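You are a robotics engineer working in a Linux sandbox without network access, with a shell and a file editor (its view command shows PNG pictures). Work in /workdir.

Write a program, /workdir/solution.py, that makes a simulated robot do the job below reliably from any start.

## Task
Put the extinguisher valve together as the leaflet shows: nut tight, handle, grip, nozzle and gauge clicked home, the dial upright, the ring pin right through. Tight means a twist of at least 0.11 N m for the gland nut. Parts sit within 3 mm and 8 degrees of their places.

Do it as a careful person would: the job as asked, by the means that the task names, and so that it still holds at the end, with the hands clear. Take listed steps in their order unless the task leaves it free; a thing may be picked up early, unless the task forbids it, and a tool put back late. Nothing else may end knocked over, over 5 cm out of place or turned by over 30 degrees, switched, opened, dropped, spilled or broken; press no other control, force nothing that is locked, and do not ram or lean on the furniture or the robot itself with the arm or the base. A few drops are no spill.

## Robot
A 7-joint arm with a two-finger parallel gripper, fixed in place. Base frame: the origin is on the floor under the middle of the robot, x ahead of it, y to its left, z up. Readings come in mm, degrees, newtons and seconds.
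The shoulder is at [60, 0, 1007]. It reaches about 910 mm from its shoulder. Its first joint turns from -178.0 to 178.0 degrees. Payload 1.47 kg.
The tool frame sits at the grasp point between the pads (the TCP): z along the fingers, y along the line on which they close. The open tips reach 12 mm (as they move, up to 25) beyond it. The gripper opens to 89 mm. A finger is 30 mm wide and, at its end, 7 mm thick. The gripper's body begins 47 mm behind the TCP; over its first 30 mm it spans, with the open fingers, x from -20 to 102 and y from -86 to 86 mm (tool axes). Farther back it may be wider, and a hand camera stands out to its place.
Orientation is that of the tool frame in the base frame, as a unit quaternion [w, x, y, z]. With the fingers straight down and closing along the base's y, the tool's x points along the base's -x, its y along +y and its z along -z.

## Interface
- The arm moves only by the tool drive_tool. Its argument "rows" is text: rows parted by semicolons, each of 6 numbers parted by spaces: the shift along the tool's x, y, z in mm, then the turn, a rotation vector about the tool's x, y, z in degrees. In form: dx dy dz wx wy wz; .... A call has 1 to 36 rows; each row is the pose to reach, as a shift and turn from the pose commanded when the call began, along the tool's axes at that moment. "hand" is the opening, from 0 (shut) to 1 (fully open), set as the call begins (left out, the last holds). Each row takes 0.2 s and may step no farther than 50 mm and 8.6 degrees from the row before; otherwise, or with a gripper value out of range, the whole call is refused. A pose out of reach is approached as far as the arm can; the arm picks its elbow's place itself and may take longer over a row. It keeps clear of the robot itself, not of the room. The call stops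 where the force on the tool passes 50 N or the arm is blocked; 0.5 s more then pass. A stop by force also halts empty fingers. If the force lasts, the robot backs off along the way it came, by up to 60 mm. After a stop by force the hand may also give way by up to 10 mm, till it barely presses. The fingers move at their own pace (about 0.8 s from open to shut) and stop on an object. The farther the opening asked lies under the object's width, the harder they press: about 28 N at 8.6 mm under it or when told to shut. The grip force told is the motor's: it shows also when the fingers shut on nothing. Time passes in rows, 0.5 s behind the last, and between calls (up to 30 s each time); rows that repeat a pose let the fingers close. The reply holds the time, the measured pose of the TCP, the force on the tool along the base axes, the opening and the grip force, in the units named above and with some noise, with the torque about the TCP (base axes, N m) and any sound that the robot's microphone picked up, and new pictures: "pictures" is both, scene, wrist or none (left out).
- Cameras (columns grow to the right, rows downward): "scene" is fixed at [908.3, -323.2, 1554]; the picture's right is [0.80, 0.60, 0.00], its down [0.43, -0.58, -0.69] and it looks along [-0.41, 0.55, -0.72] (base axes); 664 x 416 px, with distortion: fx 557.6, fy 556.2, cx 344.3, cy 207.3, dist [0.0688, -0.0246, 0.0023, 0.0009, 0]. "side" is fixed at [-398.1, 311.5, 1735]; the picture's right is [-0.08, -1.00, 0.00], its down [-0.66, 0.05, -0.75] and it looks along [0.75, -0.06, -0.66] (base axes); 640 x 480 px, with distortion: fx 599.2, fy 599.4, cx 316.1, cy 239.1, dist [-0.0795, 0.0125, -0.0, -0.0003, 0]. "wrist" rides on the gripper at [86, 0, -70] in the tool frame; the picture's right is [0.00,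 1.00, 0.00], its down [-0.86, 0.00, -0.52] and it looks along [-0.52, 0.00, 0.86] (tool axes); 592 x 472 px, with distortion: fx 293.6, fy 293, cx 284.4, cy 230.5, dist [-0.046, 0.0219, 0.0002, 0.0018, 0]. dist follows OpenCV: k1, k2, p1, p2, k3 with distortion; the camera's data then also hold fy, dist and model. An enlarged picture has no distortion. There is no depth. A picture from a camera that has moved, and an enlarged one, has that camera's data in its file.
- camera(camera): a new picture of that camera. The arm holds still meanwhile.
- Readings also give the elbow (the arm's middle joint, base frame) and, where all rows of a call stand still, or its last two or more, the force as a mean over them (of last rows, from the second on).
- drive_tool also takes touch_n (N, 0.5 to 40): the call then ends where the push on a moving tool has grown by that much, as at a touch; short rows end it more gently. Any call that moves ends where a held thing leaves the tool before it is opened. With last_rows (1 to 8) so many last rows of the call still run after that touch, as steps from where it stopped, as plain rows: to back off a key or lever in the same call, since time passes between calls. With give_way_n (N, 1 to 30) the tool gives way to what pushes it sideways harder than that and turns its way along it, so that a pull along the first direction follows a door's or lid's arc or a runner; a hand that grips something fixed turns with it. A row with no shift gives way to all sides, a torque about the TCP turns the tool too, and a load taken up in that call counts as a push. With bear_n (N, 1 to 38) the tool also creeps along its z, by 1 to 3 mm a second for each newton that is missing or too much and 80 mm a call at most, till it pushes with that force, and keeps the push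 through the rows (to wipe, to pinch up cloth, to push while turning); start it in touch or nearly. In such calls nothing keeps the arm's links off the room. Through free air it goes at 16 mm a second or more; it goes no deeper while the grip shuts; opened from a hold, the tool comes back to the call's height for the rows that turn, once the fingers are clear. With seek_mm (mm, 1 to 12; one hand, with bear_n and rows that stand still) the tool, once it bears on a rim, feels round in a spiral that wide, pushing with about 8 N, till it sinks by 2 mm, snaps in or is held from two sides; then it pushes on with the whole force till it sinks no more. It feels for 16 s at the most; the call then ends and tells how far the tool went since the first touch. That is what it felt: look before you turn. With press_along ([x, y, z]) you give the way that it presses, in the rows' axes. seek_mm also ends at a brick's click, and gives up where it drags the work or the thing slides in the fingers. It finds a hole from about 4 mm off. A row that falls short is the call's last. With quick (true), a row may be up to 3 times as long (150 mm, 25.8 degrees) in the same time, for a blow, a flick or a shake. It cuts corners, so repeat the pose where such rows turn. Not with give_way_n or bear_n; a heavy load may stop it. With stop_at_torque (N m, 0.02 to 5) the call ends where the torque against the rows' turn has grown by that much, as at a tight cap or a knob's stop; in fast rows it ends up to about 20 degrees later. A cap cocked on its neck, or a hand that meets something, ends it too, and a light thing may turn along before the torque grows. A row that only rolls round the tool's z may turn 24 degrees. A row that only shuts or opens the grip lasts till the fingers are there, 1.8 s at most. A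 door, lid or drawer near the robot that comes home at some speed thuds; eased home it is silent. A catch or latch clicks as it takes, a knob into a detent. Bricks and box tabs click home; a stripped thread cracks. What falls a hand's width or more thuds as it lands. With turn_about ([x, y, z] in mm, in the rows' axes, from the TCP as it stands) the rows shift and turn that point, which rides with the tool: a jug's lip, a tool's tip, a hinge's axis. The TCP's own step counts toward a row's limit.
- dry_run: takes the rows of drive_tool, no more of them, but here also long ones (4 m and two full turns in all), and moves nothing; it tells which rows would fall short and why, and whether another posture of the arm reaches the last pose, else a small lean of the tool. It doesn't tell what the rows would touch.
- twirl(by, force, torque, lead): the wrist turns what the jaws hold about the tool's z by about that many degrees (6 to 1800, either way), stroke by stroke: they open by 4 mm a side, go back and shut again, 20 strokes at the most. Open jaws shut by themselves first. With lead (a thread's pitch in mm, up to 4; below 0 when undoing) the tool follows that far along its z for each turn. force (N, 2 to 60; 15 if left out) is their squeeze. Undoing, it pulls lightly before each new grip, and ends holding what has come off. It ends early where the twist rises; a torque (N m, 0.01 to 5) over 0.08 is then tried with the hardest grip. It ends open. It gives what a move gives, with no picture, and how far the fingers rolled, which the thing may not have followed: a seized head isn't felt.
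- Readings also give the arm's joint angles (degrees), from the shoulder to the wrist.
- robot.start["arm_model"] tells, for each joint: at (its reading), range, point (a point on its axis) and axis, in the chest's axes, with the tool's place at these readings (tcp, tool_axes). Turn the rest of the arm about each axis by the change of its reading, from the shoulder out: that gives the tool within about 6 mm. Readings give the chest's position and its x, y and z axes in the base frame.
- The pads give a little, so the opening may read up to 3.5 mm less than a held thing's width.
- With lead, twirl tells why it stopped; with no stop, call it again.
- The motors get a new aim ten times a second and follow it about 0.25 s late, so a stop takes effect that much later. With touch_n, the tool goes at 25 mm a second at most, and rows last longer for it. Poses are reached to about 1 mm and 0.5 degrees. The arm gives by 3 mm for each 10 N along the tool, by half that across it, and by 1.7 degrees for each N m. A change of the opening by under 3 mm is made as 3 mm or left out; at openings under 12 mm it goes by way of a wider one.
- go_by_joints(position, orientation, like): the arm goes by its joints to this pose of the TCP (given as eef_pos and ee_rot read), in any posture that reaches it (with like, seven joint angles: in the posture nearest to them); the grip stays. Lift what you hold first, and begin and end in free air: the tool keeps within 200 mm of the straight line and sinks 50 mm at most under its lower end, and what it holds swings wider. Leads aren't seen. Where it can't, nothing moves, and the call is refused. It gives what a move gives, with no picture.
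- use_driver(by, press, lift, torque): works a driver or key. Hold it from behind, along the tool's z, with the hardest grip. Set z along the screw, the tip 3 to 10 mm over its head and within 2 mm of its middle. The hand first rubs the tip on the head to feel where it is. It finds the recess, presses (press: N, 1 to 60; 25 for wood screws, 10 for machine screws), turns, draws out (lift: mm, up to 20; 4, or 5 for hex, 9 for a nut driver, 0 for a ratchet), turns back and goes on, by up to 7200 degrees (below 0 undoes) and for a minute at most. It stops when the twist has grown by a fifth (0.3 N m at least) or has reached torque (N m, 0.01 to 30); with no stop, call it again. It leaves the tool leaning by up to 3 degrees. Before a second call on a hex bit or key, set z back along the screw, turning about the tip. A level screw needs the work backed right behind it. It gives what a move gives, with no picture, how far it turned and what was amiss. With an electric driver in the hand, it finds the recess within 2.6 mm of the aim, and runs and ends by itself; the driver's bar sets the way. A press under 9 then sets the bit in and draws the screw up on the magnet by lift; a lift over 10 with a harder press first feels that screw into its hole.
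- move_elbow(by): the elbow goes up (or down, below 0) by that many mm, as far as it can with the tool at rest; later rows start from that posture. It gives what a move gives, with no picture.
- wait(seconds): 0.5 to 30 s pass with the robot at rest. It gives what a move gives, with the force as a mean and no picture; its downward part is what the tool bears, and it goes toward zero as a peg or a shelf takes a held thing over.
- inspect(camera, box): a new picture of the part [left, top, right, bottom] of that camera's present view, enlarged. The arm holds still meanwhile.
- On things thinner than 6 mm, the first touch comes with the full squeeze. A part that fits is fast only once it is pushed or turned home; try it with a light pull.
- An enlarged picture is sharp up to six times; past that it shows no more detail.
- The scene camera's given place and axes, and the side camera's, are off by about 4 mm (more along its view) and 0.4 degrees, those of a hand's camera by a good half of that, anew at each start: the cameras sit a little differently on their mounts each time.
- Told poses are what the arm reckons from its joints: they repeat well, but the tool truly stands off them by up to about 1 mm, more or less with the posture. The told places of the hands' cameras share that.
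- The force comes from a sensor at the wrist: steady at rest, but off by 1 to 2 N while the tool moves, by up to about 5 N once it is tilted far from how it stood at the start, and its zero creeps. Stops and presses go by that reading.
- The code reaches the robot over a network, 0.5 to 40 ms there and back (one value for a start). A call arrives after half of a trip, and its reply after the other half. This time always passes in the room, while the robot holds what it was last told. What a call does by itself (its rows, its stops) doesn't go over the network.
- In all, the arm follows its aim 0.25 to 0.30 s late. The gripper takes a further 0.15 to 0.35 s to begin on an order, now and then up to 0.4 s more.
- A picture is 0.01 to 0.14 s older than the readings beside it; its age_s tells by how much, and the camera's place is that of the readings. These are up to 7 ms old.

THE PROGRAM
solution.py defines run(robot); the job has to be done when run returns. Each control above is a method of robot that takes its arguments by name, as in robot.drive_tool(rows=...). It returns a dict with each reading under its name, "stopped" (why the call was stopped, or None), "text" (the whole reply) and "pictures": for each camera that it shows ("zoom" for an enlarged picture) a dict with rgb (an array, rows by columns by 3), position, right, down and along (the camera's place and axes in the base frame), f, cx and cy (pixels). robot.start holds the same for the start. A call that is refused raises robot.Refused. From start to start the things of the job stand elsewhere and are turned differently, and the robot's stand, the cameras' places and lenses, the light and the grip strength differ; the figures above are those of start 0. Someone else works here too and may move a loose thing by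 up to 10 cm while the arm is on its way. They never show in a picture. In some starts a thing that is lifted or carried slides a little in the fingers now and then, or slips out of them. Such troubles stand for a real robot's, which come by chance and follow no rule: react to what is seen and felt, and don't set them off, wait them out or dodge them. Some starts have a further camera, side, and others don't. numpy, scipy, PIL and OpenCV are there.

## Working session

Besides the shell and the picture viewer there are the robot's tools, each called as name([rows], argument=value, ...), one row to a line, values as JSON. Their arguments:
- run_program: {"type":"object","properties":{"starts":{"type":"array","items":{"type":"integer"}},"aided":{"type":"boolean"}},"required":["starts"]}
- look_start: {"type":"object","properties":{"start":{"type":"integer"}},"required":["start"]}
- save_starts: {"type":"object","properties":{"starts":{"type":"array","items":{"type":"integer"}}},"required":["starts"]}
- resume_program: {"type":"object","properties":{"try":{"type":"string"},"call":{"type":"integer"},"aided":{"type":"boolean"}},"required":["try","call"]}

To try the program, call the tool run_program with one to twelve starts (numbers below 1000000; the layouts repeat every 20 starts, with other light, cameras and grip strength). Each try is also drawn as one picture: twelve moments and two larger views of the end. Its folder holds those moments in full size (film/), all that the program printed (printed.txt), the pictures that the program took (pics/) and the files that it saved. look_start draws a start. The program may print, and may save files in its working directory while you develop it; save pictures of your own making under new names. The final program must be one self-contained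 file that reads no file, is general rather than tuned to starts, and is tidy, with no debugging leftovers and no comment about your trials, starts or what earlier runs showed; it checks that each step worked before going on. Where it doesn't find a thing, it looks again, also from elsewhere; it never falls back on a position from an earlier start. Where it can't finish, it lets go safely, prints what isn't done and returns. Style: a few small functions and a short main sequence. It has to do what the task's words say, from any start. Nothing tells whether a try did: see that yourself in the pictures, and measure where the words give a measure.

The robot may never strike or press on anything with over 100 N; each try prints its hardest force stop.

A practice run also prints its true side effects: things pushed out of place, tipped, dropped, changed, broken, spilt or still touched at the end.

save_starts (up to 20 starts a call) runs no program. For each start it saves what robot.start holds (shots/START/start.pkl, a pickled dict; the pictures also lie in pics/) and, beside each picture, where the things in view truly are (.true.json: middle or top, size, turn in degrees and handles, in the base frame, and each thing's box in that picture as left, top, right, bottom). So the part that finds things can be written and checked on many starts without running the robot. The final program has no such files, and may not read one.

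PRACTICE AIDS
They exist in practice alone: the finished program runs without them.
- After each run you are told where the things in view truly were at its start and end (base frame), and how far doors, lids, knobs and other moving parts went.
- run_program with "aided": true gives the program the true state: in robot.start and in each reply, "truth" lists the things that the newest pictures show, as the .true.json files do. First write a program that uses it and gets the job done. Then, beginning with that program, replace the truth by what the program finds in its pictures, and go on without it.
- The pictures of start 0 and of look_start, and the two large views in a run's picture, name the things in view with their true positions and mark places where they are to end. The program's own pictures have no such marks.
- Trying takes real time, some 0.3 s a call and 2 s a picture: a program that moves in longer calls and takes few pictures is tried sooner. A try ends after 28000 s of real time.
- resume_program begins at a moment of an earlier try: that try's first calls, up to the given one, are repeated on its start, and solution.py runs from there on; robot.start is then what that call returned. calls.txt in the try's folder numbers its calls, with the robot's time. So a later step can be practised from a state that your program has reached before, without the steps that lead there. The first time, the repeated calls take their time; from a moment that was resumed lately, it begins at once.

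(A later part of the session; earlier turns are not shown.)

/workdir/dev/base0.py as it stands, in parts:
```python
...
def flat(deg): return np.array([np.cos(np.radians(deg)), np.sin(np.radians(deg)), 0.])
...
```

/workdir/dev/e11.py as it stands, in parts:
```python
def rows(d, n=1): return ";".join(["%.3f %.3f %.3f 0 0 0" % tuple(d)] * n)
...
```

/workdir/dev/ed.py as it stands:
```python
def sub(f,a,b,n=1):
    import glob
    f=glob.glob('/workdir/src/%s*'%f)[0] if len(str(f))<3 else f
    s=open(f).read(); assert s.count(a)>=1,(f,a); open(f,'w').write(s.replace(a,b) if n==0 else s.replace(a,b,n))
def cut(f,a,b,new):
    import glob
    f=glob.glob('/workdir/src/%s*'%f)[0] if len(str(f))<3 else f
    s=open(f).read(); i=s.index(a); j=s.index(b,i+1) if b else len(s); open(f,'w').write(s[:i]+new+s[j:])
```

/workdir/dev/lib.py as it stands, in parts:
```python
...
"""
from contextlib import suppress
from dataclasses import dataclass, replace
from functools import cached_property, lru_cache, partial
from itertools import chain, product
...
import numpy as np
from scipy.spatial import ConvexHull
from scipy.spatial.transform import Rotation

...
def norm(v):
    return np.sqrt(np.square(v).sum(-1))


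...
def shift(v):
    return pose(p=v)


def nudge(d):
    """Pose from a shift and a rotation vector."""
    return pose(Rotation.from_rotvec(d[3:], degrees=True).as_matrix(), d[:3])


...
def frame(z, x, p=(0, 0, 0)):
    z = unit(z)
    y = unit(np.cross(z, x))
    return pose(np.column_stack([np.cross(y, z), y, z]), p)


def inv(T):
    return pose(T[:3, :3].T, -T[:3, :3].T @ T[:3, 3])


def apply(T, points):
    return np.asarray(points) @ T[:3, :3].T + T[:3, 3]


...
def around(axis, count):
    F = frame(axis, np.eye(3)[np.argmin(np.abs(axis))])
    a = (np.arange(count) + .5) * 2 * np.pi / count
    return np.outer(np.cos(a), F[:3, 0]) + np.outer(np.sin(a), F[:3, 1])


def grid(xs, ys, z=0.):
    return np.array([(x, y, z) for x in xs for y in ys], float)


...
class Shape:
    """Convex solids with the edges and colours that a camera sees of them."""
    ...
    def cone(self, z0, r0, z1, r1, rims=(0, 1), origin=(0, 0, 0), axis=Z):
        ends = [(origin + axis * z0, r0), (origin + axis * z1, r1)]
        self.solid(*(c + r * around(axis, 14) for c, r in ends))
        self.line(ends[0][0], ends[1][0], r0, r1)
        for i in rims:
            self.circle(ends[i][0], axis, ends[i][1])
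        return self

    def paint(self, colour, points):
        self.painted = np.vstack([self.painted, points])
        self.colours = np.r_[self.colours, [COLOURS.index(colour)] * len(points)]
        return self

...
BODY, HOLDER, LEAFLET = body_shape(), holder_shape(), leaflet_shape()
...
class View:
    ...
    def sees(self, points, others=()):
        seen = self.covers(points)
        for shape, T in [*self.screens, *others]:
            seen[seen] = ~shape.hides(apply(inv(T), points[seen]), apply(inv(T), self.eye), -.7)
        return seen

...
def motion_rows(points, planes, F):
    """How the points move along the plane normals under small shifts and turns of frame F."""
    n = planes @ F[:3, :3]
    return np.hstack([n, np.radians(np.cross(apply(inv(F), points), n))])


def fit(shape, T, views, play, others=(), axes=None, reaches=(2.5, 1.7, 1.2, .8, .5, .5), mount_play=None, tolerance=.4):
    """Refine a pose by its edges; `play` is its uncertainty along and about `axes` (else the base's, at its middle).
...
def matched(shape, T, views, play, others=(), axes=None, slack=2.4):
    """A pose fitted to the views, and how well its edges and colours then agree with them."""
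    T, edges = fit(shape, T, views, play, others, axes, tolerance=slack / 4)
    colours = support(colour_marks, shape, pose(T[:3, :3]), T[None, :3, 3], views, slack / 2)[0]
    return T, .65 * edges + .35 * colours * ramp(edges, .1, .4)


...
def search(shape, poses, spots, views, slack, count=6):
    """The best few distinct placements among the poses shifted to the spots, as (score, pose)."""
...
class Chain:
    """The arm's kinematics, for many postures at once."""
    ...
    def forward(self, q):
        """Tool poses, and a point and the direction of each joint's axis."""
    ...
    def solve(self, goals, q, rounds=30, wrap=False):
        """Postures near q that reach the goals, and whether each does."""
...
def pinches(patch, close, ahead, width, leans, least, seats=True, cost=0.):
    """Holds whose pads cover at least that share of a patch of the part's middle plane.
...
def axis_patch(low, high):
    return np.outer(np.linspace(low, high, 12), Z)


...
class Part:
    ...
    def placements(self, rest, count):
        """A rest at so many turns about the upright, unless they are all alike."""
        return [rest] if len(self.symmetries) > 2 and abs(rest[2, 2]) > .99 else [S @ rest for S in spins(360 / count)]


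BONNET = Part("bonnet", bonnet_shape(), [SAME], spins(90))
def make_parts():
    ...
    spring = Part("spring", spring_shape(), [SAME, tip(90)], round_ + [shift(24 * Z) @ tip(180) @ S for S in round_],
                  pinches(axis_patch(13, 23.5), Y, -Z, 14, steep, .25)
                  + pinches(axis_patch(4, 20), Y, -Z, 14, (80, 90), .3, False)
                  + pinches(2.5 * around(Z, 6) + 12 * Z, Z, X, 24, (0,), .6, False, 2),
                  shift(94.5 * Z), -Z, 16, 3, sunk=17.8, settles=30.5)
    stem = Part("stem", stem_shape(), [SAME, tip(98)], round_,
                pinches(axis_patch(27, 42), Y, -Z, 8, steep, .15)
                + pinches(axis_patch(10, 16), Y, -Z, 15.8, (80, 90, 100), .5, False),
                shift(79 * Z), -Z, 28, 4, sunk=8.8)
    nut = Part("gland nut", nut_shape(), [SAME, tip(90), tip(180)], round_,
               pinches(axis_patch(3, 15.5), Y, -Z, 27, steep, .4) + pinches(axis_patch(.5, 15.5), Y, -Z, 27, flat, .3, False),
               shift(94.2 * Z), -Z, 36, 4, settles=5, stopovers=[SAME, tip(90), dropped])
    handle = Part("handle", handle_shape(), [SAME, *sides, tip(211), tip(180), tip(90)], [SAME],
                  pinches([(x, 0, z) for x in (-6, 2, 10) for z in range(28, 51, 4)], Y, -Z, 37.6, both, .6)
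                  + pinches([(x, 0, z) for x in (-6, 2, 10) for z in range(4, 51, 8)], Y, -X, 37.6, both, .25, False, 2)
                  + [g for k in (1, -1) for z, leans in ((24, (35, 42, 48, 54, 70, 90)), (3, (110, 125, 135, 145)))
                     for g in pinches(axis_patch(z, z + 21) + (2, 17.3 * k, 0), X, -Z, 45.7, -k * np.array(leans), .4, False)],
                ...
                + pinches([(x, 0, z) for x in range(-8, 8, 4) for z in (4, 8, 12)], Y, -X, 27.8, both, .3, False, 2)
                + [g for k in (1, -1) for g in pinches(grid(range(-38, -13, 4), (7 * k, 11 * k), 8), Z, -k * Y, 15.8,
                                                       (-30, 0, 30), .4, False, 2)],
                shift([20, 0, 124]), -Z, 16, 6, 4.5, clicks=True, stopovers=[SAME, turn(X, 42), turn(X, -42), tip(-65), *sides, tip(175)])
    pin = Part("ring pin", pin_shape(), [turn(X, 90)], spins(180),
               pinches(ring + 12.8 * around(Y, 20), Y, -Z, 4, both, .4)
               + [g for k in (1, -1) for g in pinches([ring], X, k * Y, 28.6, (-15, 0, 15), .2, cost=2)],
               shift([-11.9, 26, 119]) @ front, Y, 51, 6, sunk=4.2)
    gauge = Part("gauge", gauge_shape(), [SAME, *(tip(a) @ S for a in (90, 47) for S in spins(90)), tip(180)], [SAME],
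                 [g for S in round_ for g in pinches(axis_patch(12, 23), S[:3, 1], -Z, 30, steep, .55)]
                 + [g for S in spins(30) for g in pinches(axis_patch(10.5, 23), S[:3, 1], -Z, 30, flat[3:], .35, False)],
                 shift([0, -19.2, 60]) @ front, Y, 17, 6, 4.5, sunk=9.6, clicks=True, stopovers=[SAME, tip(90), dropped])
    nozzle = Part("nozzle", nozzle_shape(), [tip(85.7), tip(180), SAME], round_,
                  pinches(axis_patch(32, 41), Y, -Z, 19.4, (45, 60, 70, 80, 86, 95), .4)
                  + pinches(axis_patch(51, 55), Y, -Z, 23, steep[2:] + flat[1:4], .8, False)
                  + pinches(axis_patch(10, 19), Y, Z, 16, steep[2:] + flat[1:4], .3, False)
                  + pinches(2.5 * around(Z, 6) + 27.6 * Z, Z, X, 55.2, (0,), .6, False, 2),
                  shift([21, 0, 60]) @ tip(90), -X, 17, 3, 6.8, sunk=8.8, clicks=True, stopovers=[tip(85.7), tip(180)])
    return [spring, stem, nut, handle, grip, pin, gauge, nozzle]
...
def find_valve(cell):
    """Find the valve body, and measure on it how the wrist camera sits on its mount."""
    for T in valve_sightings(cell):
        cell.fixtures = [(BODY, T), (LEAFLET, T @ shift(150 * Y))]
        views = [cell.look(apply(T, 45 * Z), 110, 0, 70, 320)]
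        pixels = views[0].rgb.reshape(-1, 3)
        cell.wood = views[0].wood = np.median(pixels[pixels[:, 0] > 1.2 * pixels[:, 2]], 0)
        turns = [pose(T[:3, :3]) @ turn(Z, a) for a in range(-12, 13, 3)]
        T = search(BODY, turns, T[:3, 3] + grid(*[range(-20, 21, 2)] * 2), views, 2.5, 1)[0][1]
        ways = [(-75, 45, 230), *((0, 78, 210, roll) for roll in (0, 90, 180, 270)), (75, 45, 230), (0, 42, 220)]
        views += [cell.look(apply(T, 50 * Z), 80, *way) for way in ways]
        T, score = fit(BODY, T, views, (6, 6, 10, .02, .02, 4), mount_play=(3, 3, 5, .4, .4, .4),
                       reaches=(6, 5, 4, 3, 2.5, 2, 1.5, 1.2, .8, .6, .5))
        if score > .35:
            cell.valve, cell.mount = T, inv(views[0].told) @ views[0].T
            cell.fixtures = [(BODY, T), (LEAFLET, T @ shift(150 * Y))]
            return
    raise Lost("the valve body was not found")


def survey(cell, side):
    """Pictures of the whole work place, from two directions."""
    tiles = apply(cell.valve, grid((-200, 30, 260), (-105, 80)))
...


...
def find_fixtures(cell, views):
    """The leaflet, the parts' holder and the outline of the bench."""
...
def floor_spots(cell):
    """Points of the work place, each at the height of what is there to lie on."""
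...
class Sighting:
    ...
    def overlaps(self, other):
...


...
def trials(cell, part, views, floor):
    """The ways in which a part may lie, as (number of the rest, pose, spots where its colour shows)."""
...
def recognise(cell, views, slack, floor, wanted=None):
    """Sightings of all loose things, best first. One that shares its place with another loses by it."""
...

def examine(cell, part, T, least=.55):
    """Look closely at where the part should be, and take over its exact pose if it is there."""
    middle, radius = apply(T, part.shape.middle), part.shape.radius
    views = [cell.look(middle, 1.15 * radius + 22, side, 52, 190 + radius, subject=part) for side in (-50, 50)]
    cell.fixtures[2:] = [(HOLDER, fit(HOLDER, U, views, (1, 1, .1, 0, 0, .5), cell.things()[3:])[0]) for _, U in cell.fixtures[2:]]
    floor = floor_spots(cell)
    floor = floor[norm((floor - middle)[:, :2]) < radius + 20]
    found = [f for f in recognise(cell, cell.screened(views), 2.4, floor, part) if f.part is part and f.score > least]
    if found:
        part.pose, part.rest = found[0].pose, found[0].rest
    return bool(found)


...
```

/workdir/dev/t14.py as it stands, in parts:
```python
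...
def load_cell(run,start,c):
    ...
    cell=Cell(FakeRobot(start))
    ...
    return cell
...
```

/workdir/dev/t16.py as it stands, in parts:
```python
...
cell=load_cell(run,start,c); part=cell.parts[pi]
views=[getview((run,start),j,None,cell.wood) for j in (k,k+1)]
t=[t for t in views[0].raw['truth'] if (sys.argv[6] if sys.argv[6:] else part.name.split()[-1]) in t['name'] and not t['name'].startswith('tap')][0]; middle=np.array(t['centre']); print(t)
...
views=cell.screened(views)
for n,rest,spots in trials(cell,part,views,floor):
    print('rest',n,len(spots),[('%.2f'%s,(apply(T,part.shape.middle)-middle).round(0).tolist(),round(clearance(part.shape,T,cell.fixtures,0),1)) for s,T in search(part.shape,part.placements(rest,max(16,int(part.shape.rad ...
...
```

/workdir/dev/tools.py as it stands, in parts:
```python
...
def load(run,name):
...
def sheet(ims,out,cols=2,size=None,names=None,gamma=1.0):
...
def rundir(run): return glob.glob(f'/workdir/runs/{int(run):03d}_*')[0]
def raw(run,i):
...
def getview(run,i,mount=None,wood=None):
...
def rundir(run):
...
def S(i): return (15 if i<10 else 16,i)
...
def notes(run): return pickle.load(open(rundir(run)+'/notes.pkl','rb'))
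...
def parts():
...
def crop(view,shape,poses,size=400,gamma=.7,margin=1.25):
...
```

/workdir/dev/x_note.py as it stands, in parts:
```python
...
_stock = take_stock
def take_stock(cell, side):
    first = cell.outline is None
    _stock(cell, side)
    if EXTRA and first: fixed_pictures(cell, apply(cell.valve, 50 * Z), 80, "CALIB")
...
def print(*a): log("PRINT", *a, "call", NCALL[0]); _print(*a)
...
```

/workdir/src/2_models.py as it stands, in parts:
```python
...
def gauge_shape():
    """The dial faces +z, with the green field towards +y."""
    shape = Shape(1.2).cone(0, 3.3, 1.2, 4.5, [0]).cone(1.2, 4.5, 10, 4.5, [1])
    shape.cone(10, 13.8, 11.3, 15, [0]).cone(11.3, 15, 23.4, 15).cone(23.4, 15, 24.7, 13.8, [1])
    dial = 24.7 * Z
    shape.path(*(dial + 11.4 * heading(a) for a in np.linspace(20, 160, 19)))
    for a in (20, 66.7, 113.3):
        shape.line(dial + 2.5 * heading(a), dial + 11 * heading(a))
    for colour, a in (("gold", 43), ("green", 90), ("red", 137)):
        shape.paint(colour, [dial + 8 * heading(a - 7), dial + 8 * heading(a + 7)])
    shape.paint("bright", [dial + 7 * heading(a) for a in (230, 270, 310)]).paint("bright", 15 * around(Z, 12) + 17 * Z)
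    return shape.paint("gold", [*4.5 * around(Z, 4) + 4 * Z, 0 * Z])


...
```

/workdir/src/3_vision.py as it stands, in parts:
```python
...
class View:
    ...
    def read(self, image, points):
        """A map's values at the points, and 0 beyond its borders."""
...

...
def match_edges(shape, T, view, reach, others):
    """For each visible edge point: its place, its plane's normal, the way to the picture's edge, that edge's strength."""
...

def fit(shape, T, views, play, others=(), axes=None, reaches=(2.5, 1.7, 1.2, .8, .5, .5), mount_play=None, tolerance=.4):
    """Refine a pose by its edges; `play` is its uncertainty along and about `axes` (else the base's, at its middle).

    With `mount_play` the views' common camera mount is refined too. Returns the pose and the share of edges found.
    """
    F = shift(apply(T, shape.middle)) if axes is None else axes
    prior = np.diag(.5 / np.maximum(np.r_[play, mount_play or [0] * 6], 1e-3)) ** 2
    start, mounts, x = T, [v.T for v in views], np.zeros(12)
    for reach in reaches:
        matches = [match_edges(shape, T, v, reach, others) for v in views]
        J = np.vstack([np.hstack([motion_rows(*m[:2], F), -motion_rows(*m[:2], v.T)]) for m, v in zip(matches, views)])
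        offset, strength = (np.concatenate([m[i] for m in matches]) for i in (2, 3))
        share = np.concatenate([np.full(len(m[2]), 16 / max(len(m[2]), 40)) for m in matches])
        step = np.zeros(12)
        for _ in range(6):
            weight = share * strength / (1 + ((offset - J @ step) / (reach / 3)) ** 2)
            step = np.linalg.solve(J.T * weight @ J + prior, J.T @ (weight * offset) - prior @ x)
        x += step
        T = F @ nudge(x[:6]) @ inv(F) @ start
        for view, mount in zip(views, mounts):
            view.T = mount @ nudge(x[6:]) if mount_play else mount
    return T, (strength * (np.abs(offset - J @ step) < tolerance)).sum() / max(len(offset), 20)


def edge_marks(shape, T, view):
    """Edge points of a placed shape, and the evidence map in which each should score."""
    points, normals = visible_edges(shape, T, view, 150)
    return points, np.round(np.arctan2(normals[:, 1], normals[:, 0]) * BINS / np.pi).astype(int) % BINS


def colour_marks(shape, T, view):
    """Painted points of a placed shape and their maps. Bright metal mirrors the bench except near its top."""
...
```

View /workdir/v/b.png

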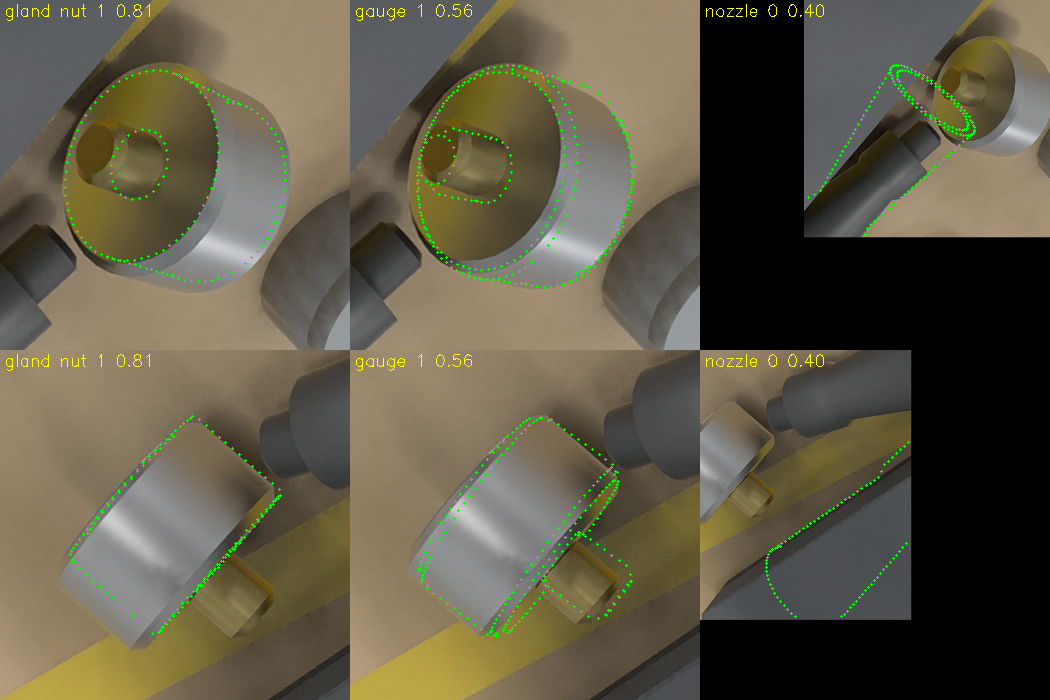

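```bash
cd /workdir; cat > dev/t27.py <<'E'
"""t27.py RUN START: regress per-view valve offsets on mount and joint offsets"""
from tools import *
from lib import *
run=int(sys.argv[1])
for s in map(int,sys.argv[2:]):
    r=(run,s); N=notes(r); V=N[0]['valve']; wood=N[0]['wood']; M=raw(r,9)['mount']
    I=pickle.load(open(sorted(glob.glob(rundir(r)+'/c_*.pkl'))[0],'rb')); ch=Chain(I['start'])
    A=[];b=[];ks=[];P=apply(V,50*Z)
    for k in range(0,min(70,len(glob.glob(rundir(r)+'/v_*')))):
        d=raw(r,k)
        if d['camera']!='wrist': continue
        v=getview(r,k,M,wood)
        if not v.sees(apply(V,grid((-30,30),(-30,30),10))).sum()>=3: continue
        T,sc=fit(BODY,V,[v],(3,3,3,.01,.01,.3),reaches=(4,3,2.5,2,1.5,1.2,.8,.6,.5))
        if sc<.55: continue
        _,pts,ax=ch.forward(d['q'][None]); F=frame(P-v.eye,v.T[:3,0])
        for n in F[:3,:2].T:
            A.append(np.r_[n,-motion_rows(P[None],n[None],v.T)[0],-np.radians(np.cross(ax[0],P-pts[0])@n)]); b.append((apply(T,50*Z)-P)@n); ks.append(k)
    A=np.array(A);b=np.array(b);ks=np.array(ks); print('start',s,len(b)//2,'views rms %.2f max %.2f'%(b.std(),abs(b).max()))
    for name,sig in (('mount',[5]*3+[3]*3+[.4]*3+[1e-4]*7),('joints',[5]*3+[3]*3+[.4]*3+[.1]*7)):
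        for sel,w in (('all',ks>=0),('first8',ks<8),('first20',ks<20)):
            x=np.linalg.solve(A[w].T@A[w]/.2**2+np.diag(1/np.array(sig)**2),A[w].T@b[w]/.2**2); e=b-A@x
            print('  ',name,sel,'rms %.2f max %.2f'%(e.std(),abs(e).max()),x[3:].round(2))
E
dev/py dev/t27.py 27 13 1 18
```

```text
start 13 23 views rms 0.92 max 2.64
   mount all rms 0.43 max 1.16 [ 0.46 -1.7   1.01 -0.48 -0.13 -0.05 -0.   -0.   -0.   -0.   -0.   -0.    0.  ]
   mount first8 rms 0.83 max 2.64 [-0.44  0.06 -0.64 -0.01  0.04 -0.07 -0.   -0.   -0.   -0.   -0.   -0.   -0.  ]
   mount first20 rms 0.47 max 0.93 [ 0.   -1.8   0.49 -0.49 -0.07 -0.06 -0.   -0.   -0.   -0.   -0.   -0.    0.  ]
   joints all rms 0.25 max 0.56 [ 0.5  -0.92  0.58 -0.18 -0.07  0.12  0.   -0.05  0.02  0.01 -0.18 -0.1   0.01]
   joints first8 rms 1.01 max 2.26 [-0.88 -0.06 -0.43  0.08  0.24  0.03  0.   -0.02 -0.09 -0.12 -0.09 -0.05 -0.01]
   joints first20 rms 0.29 max 0.86 [ 0.5  -0.97 -0.24 -0.22 -0.05  0.11  0.   -0.05  0.01 -0.03 -0.19 -0.03  0.01]
start 1 20 views rms 0.35 max 0.85
   mount all rms 0.25 max 0.73 [-0.35 -0.31 -0.01 -0.06  0.07  0.22 -0.    0.    0.    0.    0.    0.    0.  ]
   mount first8 rms 0.51 max 1.69 [-0.17  1.07 -1.16  0.3   0.04 -0.   -0.   -0.    0.   -0.    0.    0.   -0.  ]
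   mount first20 rms 0.28 max 0.69 [-0.17 -0.3  -0.65 -0.05  0.05  0.21 -0.   -0.    0.   -0.    0.    0.    0.  ]
   joints all rms 0.20 max 0.56 [-0.31 -0.51 -0.22 -0.15  0.04  0.15 -0.    0.02  0.01 -0.05  0.07  0.05  0.  ]
   joints first8 rms 0.43 max 1.84 [-0.09  0.6  -0.8   0.15 -0.03  0.03  0.   -0.01 -0.05 -0.04  0.09  0.05  0.  ]
   joints first20 rms 0.20 max 0.56 [-0.33 -0.5  -0.59 -0.14  0.05  0.14 -0.   -0.    0.03 -0.06  0.07  0.06  0.  ]
start 18 20 views rms 0.26 max 1.10
   mount all rms 0.22 max 0.62 [ 0.1  -0.39 -0.18 -0.09 -0.03  0.02  0.    0.    0.    0.   -0.    0.    0.  ]
   mount first8 rms 0.30 max 1.45 [-0.25  0.4  -0.54  0.09  0.05  0.02 -0.   -0.    0.    0.    0.    0.   -0.  ]
   mount first20 rms 0.26 max 0.70 [ 0.01 -0.31 -0.98 -0.08 -0.02 -0.05  0.    0.    0.    0.    0.    0.   -0.  ]
   joints all rms 0.20 max 0.55 [-0.2  -0.08 -0.51 -0.08  0.06  0.07 -0.    0.    0.03  0.   -0.02  0.06  0.  ]
   joints first8 rms 0.30 max 1.52 [-0.2   0.46 -0.51  0.04  0.01  0.02 -0.   -0.04  0.03  0.    0.03  0.06  0.  ]
   joints first20 rms 0.27 max 0.68 [-0.36 -0.02 -1.24 -0.07  0.06 -0.05 -0.    0.02  0.11 -0.01  0.02  0.05 -0.01]
```

```bash
cd /workdir; python3 - <<'E'
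s=open('dev/t16.py').read()
s=s.replace("views=[getview((run,start),j,None,cell.wood)","M=cell.mount@nudge(np.array(eval(os.environ.get('M','[0]*6'))))\nviews=[getview((run,start),j,M,cell.wood)")
s=s.replace("for n,rest,spots in trials(cell,part,views,floor):","for n,rest,spots in trials(cell,part,views,floor) if os.environ.get('V') else ():")
open('dev/t16.py','w').write(s)
E
export M='[0.46,-1.7,1.01,-.48,-.13,-.05]'; dev/py dev/t16.py 27 13 118 37 2 gauge | cut -c1-200; cp v/a.png v/b.png;  dev/py dev/t16.py 27 13 615 142 6 | cut -c1-200; python3 -c "
import cv2,numpy as np
a,b=cv2.imread('v/b.png'),cv2.imread('v/a.png'); cv2.imwrite('v/a.png',np.hstack([a[:,:700],b[:,:700]]))"
```

```text
{'name': 'pressure gauge', 'centre': [812.0, 74.0, 765.0], 'size': [30.0, 30.0, 25.0], 'yaw': 60.0, 'tilt': 90, 'foot_top_z': [747.0, 782.0]}
gland nut 1 0.81 [ 3.6 -4.9 -1.2] tilt 90.0
gauge 1 0.54 [-1.4 -1.9  0.3] tilt 90.0
{'name': 'pressure gauge', 'centre': [840.0, 66.0, 762.0], 'size': [30.0, 30.0, 25.0], 'yaw': 168.0, 'tilt': 180, 'foot_top_z': [750.0, 775.0]}
bonnet 0 0.68 [-0.2  0.8 -2.2] tilt 0.0
gauge 9 0.41 [-1.1 -0.3  1.2] tilt 180.0
```

View /workdir/v/a.png

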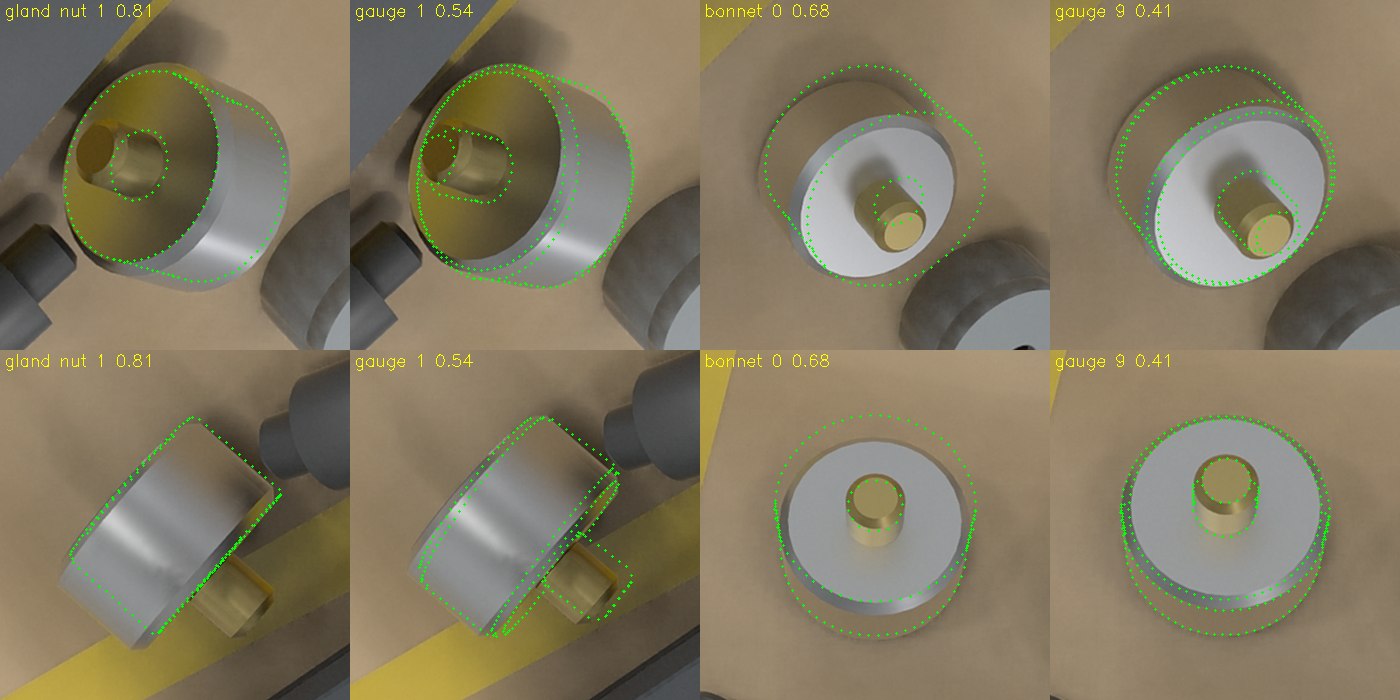

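```bash
cd /workdir; cat > dev/t28.py <<'E'
from tools import *
from lib import *
from t14 import load_cell
cell=load_cell(27,13,118); ims=[];names=[]
for ks,rest in (((37,38),1),((142,143),9)):
    vs=[getview((27,13),k,cell.mount@nudge(np.array([0.46,-1.7,1.01,-.48,-.13,-.05])),cell.wood) for k in ks]
    t=[t for t in vs[0].raw['truth'] if 'gauge' in t['name']][0]; c=np.array(t['centre']); g=cell.parts[6]
    floor=floor_spots(cell); floor=floor[norm((floor-c)[:,:2])<30]
    for part in (g,cell.parts[2],BONNET):
      best=None
      for n,R,spots in trials(cell,part,vs,floor):
        for s,T in search(part.shape,part.placements(R,18),spots,vs,2.4,1):
            ms=[max((matched(part.shape,shift(d)@T,[v],(3,3,.01,0,0,8)) for d in grid((-2,0,2),(-2,0,2))),key=lambda m:m[1]) for v in vs]
            if best is None or sum(m[1] for m in ms)>sum(m[1] for m in best[1]): best=n,ms
      print(part.name,best[0],[('%.2f'%s,(apply(T,part.shape.middle)-c).round(1).tolist()) for T,s in best[1]])
      if part is g: ims+=[crop(v,g.shape,[m[0]],380,margin=1.4) for v,m in zip(vs,best[1])]
    print([v.raw['q'].round(0) for v in vs])
sheet(ims,'v/a.png',4)
E
dev/py dev/t28.py
```

```text
gauge 4 [('0.85', [-2.7, -0.7, 0.8]), ('0.82', [-1.1, -1.7, 0.8])]
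gland nut 1 [('0.58', [5.2, -9.3, -1.2]), ('0.87', [3.7, -4.5, -1.2])]
bonnet 0 [('0.50', [5.1, -6.7, -5.2]), ('0.42', [4.5, -2.1, -5.2])]
[array([  8.,  36.,  -1., 100., -37.,  11., -59.]), array([ -6.,  39.,  13.,  90., -21.,  27., 106.])]
gauge 9 [('0.73', [-2.0, -0.9, 1.2]), ('0.80', [-0.9, -0.2, 1.2])]
gland nut 0 [('0.79', [-2.5, -0.3, -3.2]), ('0.85', [-1.1, -0.4, -3.2])]
bonnet 0 [('0.69', [-1.6, -0.5, -2.2]), ('0.74', [-0.2, 0.7, -2.2])]
[array([  17.,   44.,  -14.,   82.,   23.,   31., -106.]), array([ -12.,   52.,    3.,   75.,   69.,   51., -112.])]
```

View /workdir/v/a.png

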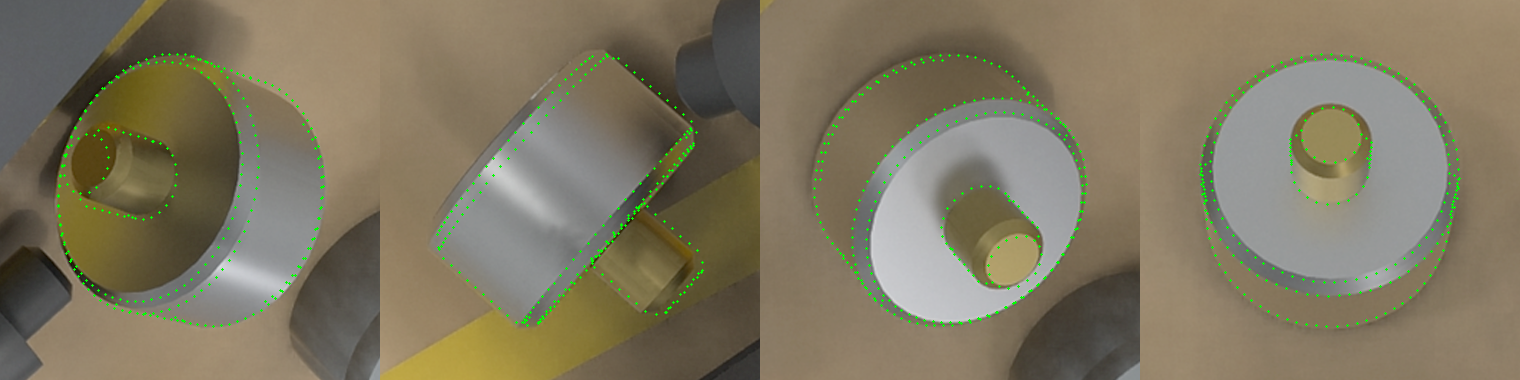

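```bash
cd /workdir; cat > dev/t29.py <<'E'
from tools import *
from lib import *
from t14 import load_cell
cell=load_cell(27,13,118); cases=[]; g=cell.parts[6]
def model(L,rb,cb,top,cf,rt,ct,rs,R):
    s=Shape(1.2).cone(0,rt,ct,rs,[0,1]).cone(ct,rs,L,rs,[1]); return s.cone(L,rb,L+cb,R,[0]).cone(L+cb,R,top-cf,R).cone(top-cf,R,top,R-cf,[1])
for ks in ((37,38),(142,143)):
    vs=[getview((27,13),k,None,cell.wood) for k in ks]
    t=[t for t in vs[0].raw['truth'] if 'gauge' in t['name']][0]; c=np.array(t['centre'])
    floor=floor_spots(cell); floor=floor[norm((floor-c)[:,:2])<20]
    s,T=max((f for n,R,spots in trials(cell,g,vs,floor) for f in search(g.shape,g.placements(R,18),spots,vs,2.4,1)),key=lambda f:f[0])
    cases+=[(v,max((matched(g.shape,shift(d)@T,[v],(3,3,.01,0,0,8)) for d in grid((-2,0,2),(-2,0,2))),key=lambda m:m[1])[0]) for v in vs]
for r in ((27,18),(27,7)):
    for n in notes(r):
        if n['part']==6 and n['what']=='pregrasp': cases+=[(getview(r,k,None,n['wood']),n['T']) for k in range(n['pic']-2,n['pic']+1)]
def rate(x):
    s=model(*x); return [fit(s,T,[v],(2,2,.01,1,1,3),reaches=(1.5,1,.7,.5,.5),tolerance=.22)[1] for v,T in cases]
x=np.array([10,13.4,1.6,24.7,1.3,3.3,1.2,4.5,15.]); best=np.mean(rate(x))
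for step in (.4,.2):
  for _ in range(2):
    for i in range(len(x)):
        for k in (1,-1):
            y=x.copy(); y[i]+=k*step; s=np.mean(rate(y))
            if s>best: best,x=s,y
  print(x,best,np.round(rate(x),2),flush=True)
s=model(*x); sheet([crop(v,s,[fit(s,T,[v],(2,2,.01,1,1,3))[0]],300,margin=1.3) for v,T in cases],'v/a.png',5)
E
dev/py dev/t29.py
```

```text
[ 9.2 13.4  1.6 25.1  1.3  3.3  1.2  4.5 15. ] 0.8117905379535997 [0.79 0.61 0.86 0.9  0.87 0.92 0.86 0.86 0.93 0.83 0.75 0.65 0.72]
[ 9.  13.4  1.6 25.1  1.3  3.3  1.2  4.5 15. ] 0.8227136084340684 [0.82 0.71 0.85 0.9  0.86 0.92 0.89 0.86 0.94 0.84 0.75 0.65 0.69]
```

View /workdir/v/a.png

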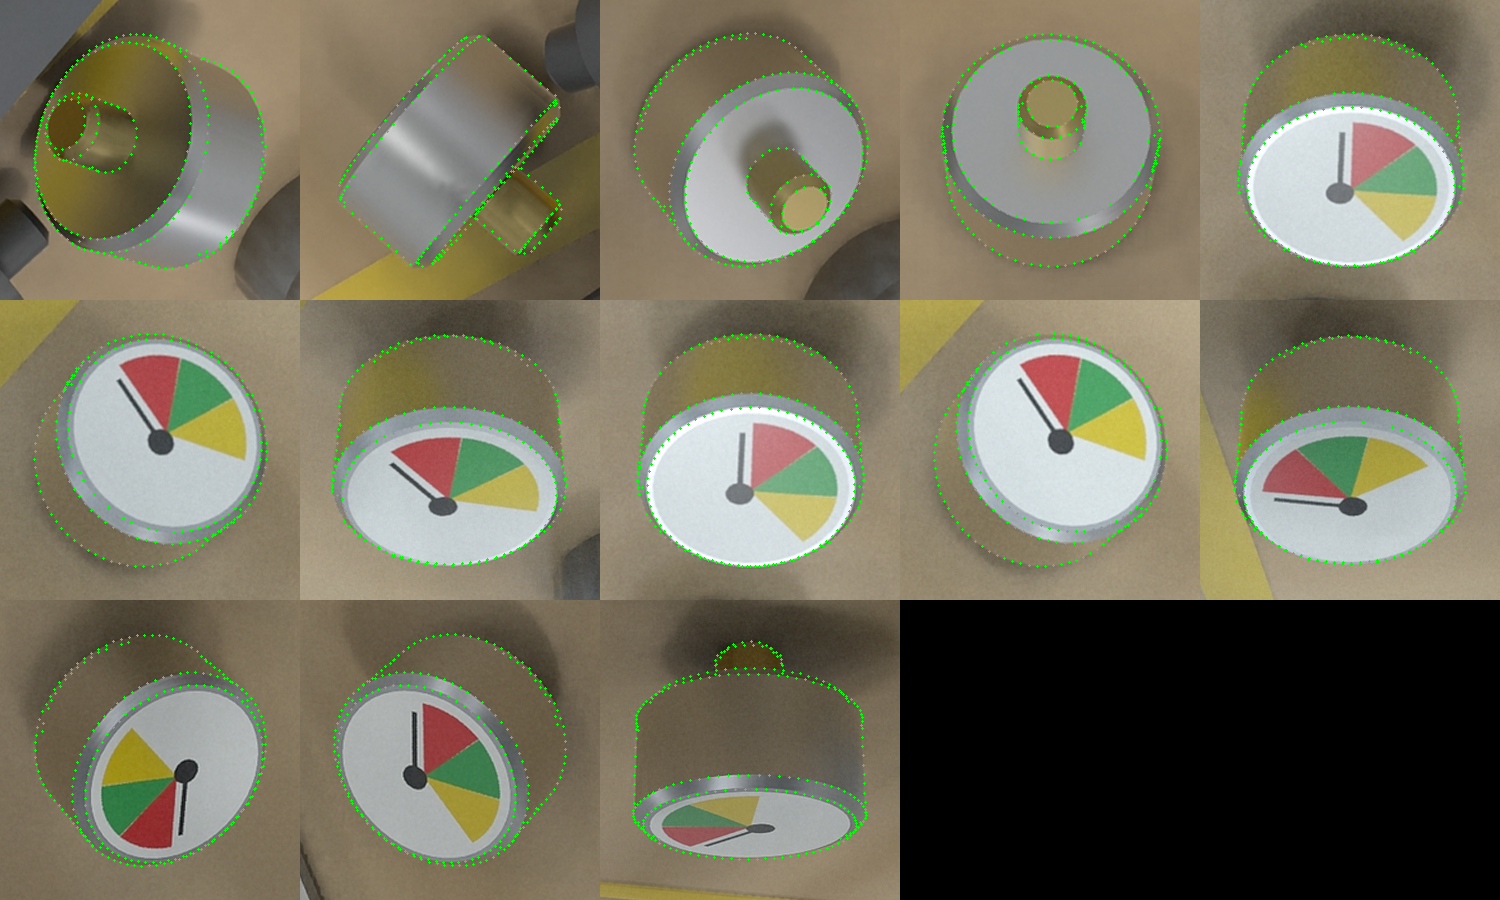

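```bash
cd /workdir; cat dev/t6.py dev/t10.py; dev/py - <<'E'
from ed import *
sub(2,"""    shape = Shape(1.2).cone(0, 3.3, 1.2, 4.5, [0]).cone(1.2, 4.5, 10, 4.5, [1])
    shape.cone(10, 13.8, 11.3, 15, [0]).cone(11.3, 15, 23.4, 15).cone(23.4, 15, 24.7, 13.8, [1])
    dial = 24.7 * Z""","""    shape = Shape(1.2).cone(0, 3.3, 1.2, 4.5).cone(1.2, 4.5, 9, 4.5, [1])
    shape.cone(9, 13.5, 10.5, 15, [0]).cone(10.5, 15, 23.5, 15).cone(23.5, 15, 25, 13.6, [1])
    dial = 25 * Z""")
sub(2,"""    return shape.paint("gold", [*4.5 * around(Z, 4) + 4 * Z, 0 * Z])""","""    return shape.paint("gold", [*4.5 * around(Z, 6) + 4 * Z, 0 * Z]).paint("bright", 10 * around(Z, 4) + 9 * Z)""")
sub(5,"for a in (90, 47)","for a in (90, 41)")
sub(5,"sunk=9.6","sunk=8.8")
sub(5,"""pinches(axis_patch(10.5, 23), S[:3, 1], -Z, 30, flat[3:], .35, False)],""","""pinches(axis_patch(10.5, 23), S[:3, 1], -Z, 30, flat[3:], .35, False)]
                 + [g for d in around(Z, 12) for g in pinches(np.outer(range(6, 14), d) + 17 * Z, Z, -d, 16, (0,), .5, False, 2)],""")
sub(1,"from contextlib import suppress\n","from contextlib import suppress\nfrom copy import copy\n")
sub(1,"from scipy.spatial import ConvexHull\n","from scipy.linalg import block_diag\nfrom scipy.optimize import linear_sum_assignment\nfrom scipy.spatial import ConvexHull\n")
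cut(3,"def fit(shape","def edge_marks",'''def fit(shape, T, views, play, others=(), axes=None, reaches=(2.5, 1.7, 1.2, .8, .5, .5), mount_play=None, tolerance=.4):
    """Refine a pose by its edges; `play` is its uncertainty along and about `axes` (else the base's, at its middle).

    Each of several views may be a little off by itself. With `mount_play` their common camera mount is refined too.
    Returns the pose and the share of edges found.
    """
    F = shift(apply(T, shape.middle)) if axes is None else axes
    plays = np.r_[play, mount_play or [0] * 6, [.7 * (len(views) > 1)] * 2 * len(views)]
    prior = np.diag(.5 / np.maximum(plays, 1e-3)) ** 2
    start, moved, x = T, [copy(v) for v in views], np.zeros(len(plays))
    for reach in reaches:
        matches = [match_edges(shape, T, v, reach, others) for v in moved]
        cameras = [-motion_rows(*m[:2], v.T) for m, v in zip(matches, moved)]
        J = np.hstack([np.vstack([motion_rows(*m[:2], F) for m in matches]), np.vstack(cameras),
                       block_diag(*(rows[:, :2] for rows in cameras))])
        offset, strength = (np.concatenate([m[i] for m in matches]) for i in (2, 3))
        share = np.concatenate([np.full(len(m[2]), 16 / max(len(m[2]), 40)) for m in matches])
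        step = np.zeros(len(x))
        for _ in range(6):
            weight = share * strength / (1 + ((offset - J @ step) / (reach / 3)) ** 2)
            step = np.linalg.solve(J.T * weight @ J + prior, J.T @ (weight * offset) - prior @ x)
        x += step
        T = F @ nudge(x[:6]) @ inv(F) @ start
        for view, given, own in zip(moved, views, x[12:].reshape(-1, 2)):
            view.T = given.T @ nudge(x[6:12]) @ shift([*own, 0])
    for view in views if mount_play else ():
        view.T = view.T @ nudge(x[6:12])
    return T, (strength * (np.abs(offset - J @ step) < tolerance)).sum() / max(len(offset), 20)


''')
sub(7,"""        ways = [(-75, 45, 230), *((0, 78, 210, roll) for roll in (0, 90, 180, 270)), (75, 45, 230), (0, 42, 220)]
""","""        ways = [(-75, 45, 200), (-40, 60, 420), (0, 78, 185, 0), (0, 78, 400, 90), (0, 78, 185, 180), (0, 78, 400, 270),
                (40, 60, 420), (75, 45, 200), (0, 42, 200)]
""")
cut(7,"def take_stock","def examine",'''def allotted(parts, found):
    """One sighting for as many of the parts as can have one, no two in the same place, with the best total score."""
    found = [f for f in found if f.part in parts]
    merit, choices = np.zeros((len(parts), len(found))), {}
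    for f in reversed(found):
        slot = parts.index(f.part), next(i for i, g in enumerate(found) if g.overlaps(f))
        merit[slot], choices[slot] = f.score - .3, f
    return [choices[slot] for slot in zip(*linear_sum_assignment(merit, maximize=True)) if slot in choices]


def take_stock(cell, side):
    """Survey the bench and note where each thing is most likely to be."""
    views = survey(cell, side)
    find_fixtures(cell, views)
    found, loose = recognise(cell, views, 3, floor_spots(cell)), [p for p in cell.parts if not p.home]
    chosen = allotted(loose, found)
    cell.strangers = [(BONNET.shape, f.pose) for f in found
                      if f.part is BONNET and f.score > .6 and not any(f.overlaps(g) for g in chosen)]
    for part in loose:
        guesses = sorted((f for f in found if f.part is part), key=lambda f: f not in chosen)[:3]
        part.guesses = [f.pose for f in guesses]
        if guesses and (part.pose is None or guesses[0].score > .7):
            part.pose = part.guesses[0]


''')
E
bash dev/build.sh dev/x_log.py dev/x_note.py;  dev/py dev/t16.py 27 13 118 37 2 gauge | cut -c1-200;  dev/py dev/t16.py 27 13 615 142 6 | cut -c1-200; dev/py dev/t14.py 27 13 53 8
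```

```text
import sys,time; sys.path.insert(0,'/workdir/dev')
from tools import *
from lib import *
for i in map(int,sys.argv[1:]):
    t=time.time();cell,vs,truth=offline(i);t1=time.time()
    find_fixtures(cell,vs);t2=time.time();o=''
    L=cell.fixtures[1][1];H=cell.fixtures[2][1] if len(cell.fixtures)>2 else SAME
    th=truth['valve parts holder'];tl=truth.get('leaflet')
    o+='%2d h%.1f %.1f L%s'%(i,norm(H[:2,3]-th['centre'][:2]),(twist(H)[5]-th['yaw']+90)%180-90,'(%d %d)'%(norm(apply(L,96*Y)[:2]-tl['centre'][:2]),round(twist(L)[5]-tl['yaw'])) if tl else '%d,%d,%d'%tuple(twist(inv(cell.valve)@L)[[0,1,5]]))
    found=recognise(cell,vs,3,floor_spots(cell))
    for p in cell.parts:
        tr=[v for k,v in truth.items() if p.name.split()[-1] in k and not k.startswith('tap')][0]
        f=[x for x in found if x.part is p];err=[norm(x.middle-tr['centre']) for x in f]
        good=[k for k,e in enumerate(err) if e<12];bad=[k for k,e in enumerate(err) if e>=12]
        o+='|%s %s %s'%(p.name.split()[-1][:3],'%d r%d e%d'%(100*f[good[0]].score,f[good[0]].rest,err[good[0]]) if good else 'MISS',('%s%d'%('!!' if bad[0]==0 else '',100*f[bad[0]].score)) if bad else '-')
    print(o,'|B',[int(100*x.score) for x in found if x.part is BONNET],'%.0fs'%(time.time()-t2),flush=True)
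    ims=[]
    for v in vs:
        im=draw(v,[(x.part.shape,x.pose) for x in found]+cell.fixtures[1:])
        for x in found: cv2.putText(im,'%s%d'%(x.part.name[:3],100*x.score),tuple(map(int,v.project(x.middle)[0]+10)),0,.6,(255,0,255),2)
        ims.append(im)
    sheet(ims,f'/workdir/v/sv{i}.png',4,(420,338))
import sys,time; sys.path.insert(0,'/workdir/dev')
from tools import *
from lib import *
def closeups(run):
    I=pickle.load(open(rundir(run)+'/s_all.pkl','rb'));cell=Cell(FakeRobot(run[1]));cell.valve,cell.mount,cell.wood,cell.outline=I['valve'],I['mount'],I['wood'],I['outline']
    cell.fixtures=list(zip((BODY,LEAFLET,HOLDER),I['fixtures']));cell.strangers=[(BONNET.shape,T) for T in I['strangers']]
    for p in cell.parts:
        n,ok,p.pose,p.rest=I['out'][p.name]
    return cell,I
if __name__=='__main__':
  ims=[]
  for a in sys.argv[2:]:
    run=tuple(map(int,a.split(':')));cell,I=closeups(run);o=a;t=time.time()
    for p in cell.parts:
        n=I['out'][p.name][0];vs=cell.screened([getview(run,k,None,cell.wood) for k in (n,n+1)])
        c=np.array([v for k,v in I['truth'].items() if p.name.split()[-1] in k and not k.startswith('tap')][0]['centre'])
        floor=floor_spots(cell);floor=floor[norm((floor-c)[:,:2])<p.shape.radius+20]
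        found=recognise(cell,vs,2.4,floor,p);f=[x for x in found if x.part is p]
        if not f: o+='|%s MISS'%p.name[:3];continue
        riv=[x for x in found if x.part is not p and x.overlaps(f[0])]
        o+='|%s %d r%d e%.1f t%d %s'%(p.name.split()[-1][:3],100*f[0].score,f[0].rest,norm((f[0].middle-c)[:2]),min(angle(f[0].pose[2,:3],r[2,:3]) for r in p.rests+[SAME]),'%s%d'%(riv[0].part.name[:2],100*riv[0].score) if riv else '')
        ims.append({'rgb':draw(vs[0],[(p.shape,f[0].pose)]),'name':a})
    print(o,'%ds'%(time.time()-t),flush=True)
  sheet(ims,'/workdir/v/%s.png'%sys.argv[1],8,(240,193))
{'name': 'pressure gauge', 'centre': [812.0, 74.0, 765.0], 'size': [30.0, 30.0, 25.0], 'yaw': 60.0, 'tilt': 90, 'foot_top_z': [747.0, 782.0]}
gauge 1 0.83 [-0.8 -2.1  0.2] tilt 90.0
gland nut 1 0.72 [ 3.5 -4.8 -1.2] tilt 90.0
nozzle 0 0.40 [-42.1 -10.2  12.8] tilt 85.7
{'name': 'pressure gauge', 'centre': [840.0, 66.0, 762.0], 'size': [30.0, 30.0, 25.0], 'yaw': 168.0, 'tilt': 180, 'foot_top_z': [750.0, 775.0]}
gauge 9 0.66 [-1.8 -0.5  1.2] tilt 180.0
bonnet 0 0.61 [-0.5  0.6 -2.2] tilt 0.0
outline 6 [array([0., 0., 0.]), array([ 25., 141.,   0.]), array([212., -11.,  -0.])]
[-285. -200.   -0.] [438.  208.   17.8]
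ring pin 0 0.87 [174.  47.  42.]
bonnet 0 0.82 [359. -19.   9.]
bonnet 0 0.81 [359.  51.   9.]
gauge 1 0.76 [286.  40.  14.]
grip 0 0.75 [-218. -106.    8.]
bonnet 0 0.73 [358. 121.   9.]
stem 0 0.73 [101. -65.  22.]
gland nut 0 0.73 [ -99. -169.    8.]
spring 0 0.65 [ 116. -116.   11.]
nozzle 0 0.63 [288.  -3.   9.]
handle 1 0.56 [-155.   19.   19.]
stem 0 0.45 [272.  37.  22.]
spring 0 0.42 [297.  37.  11.]
gland nut 0 0.40 [360. 122.   8.]
{'valve spring': [117.0, -116.0, 11.0], 'valve stem': [103.0, -64.0, 21.0], 'ring pin': [175.0, 47.0, 40.0], 'gland nut': [-96.0, -168.0, 7.0], 'carrying handle': [-155.0, 20.0, 18.0], 'squeeze grip': [-216.0, -105.0, 7.0], 'pressure gauge': [287.0, 41.0, 14.0], 'nozzle': [288.0, -3.0, 8.0]}
```

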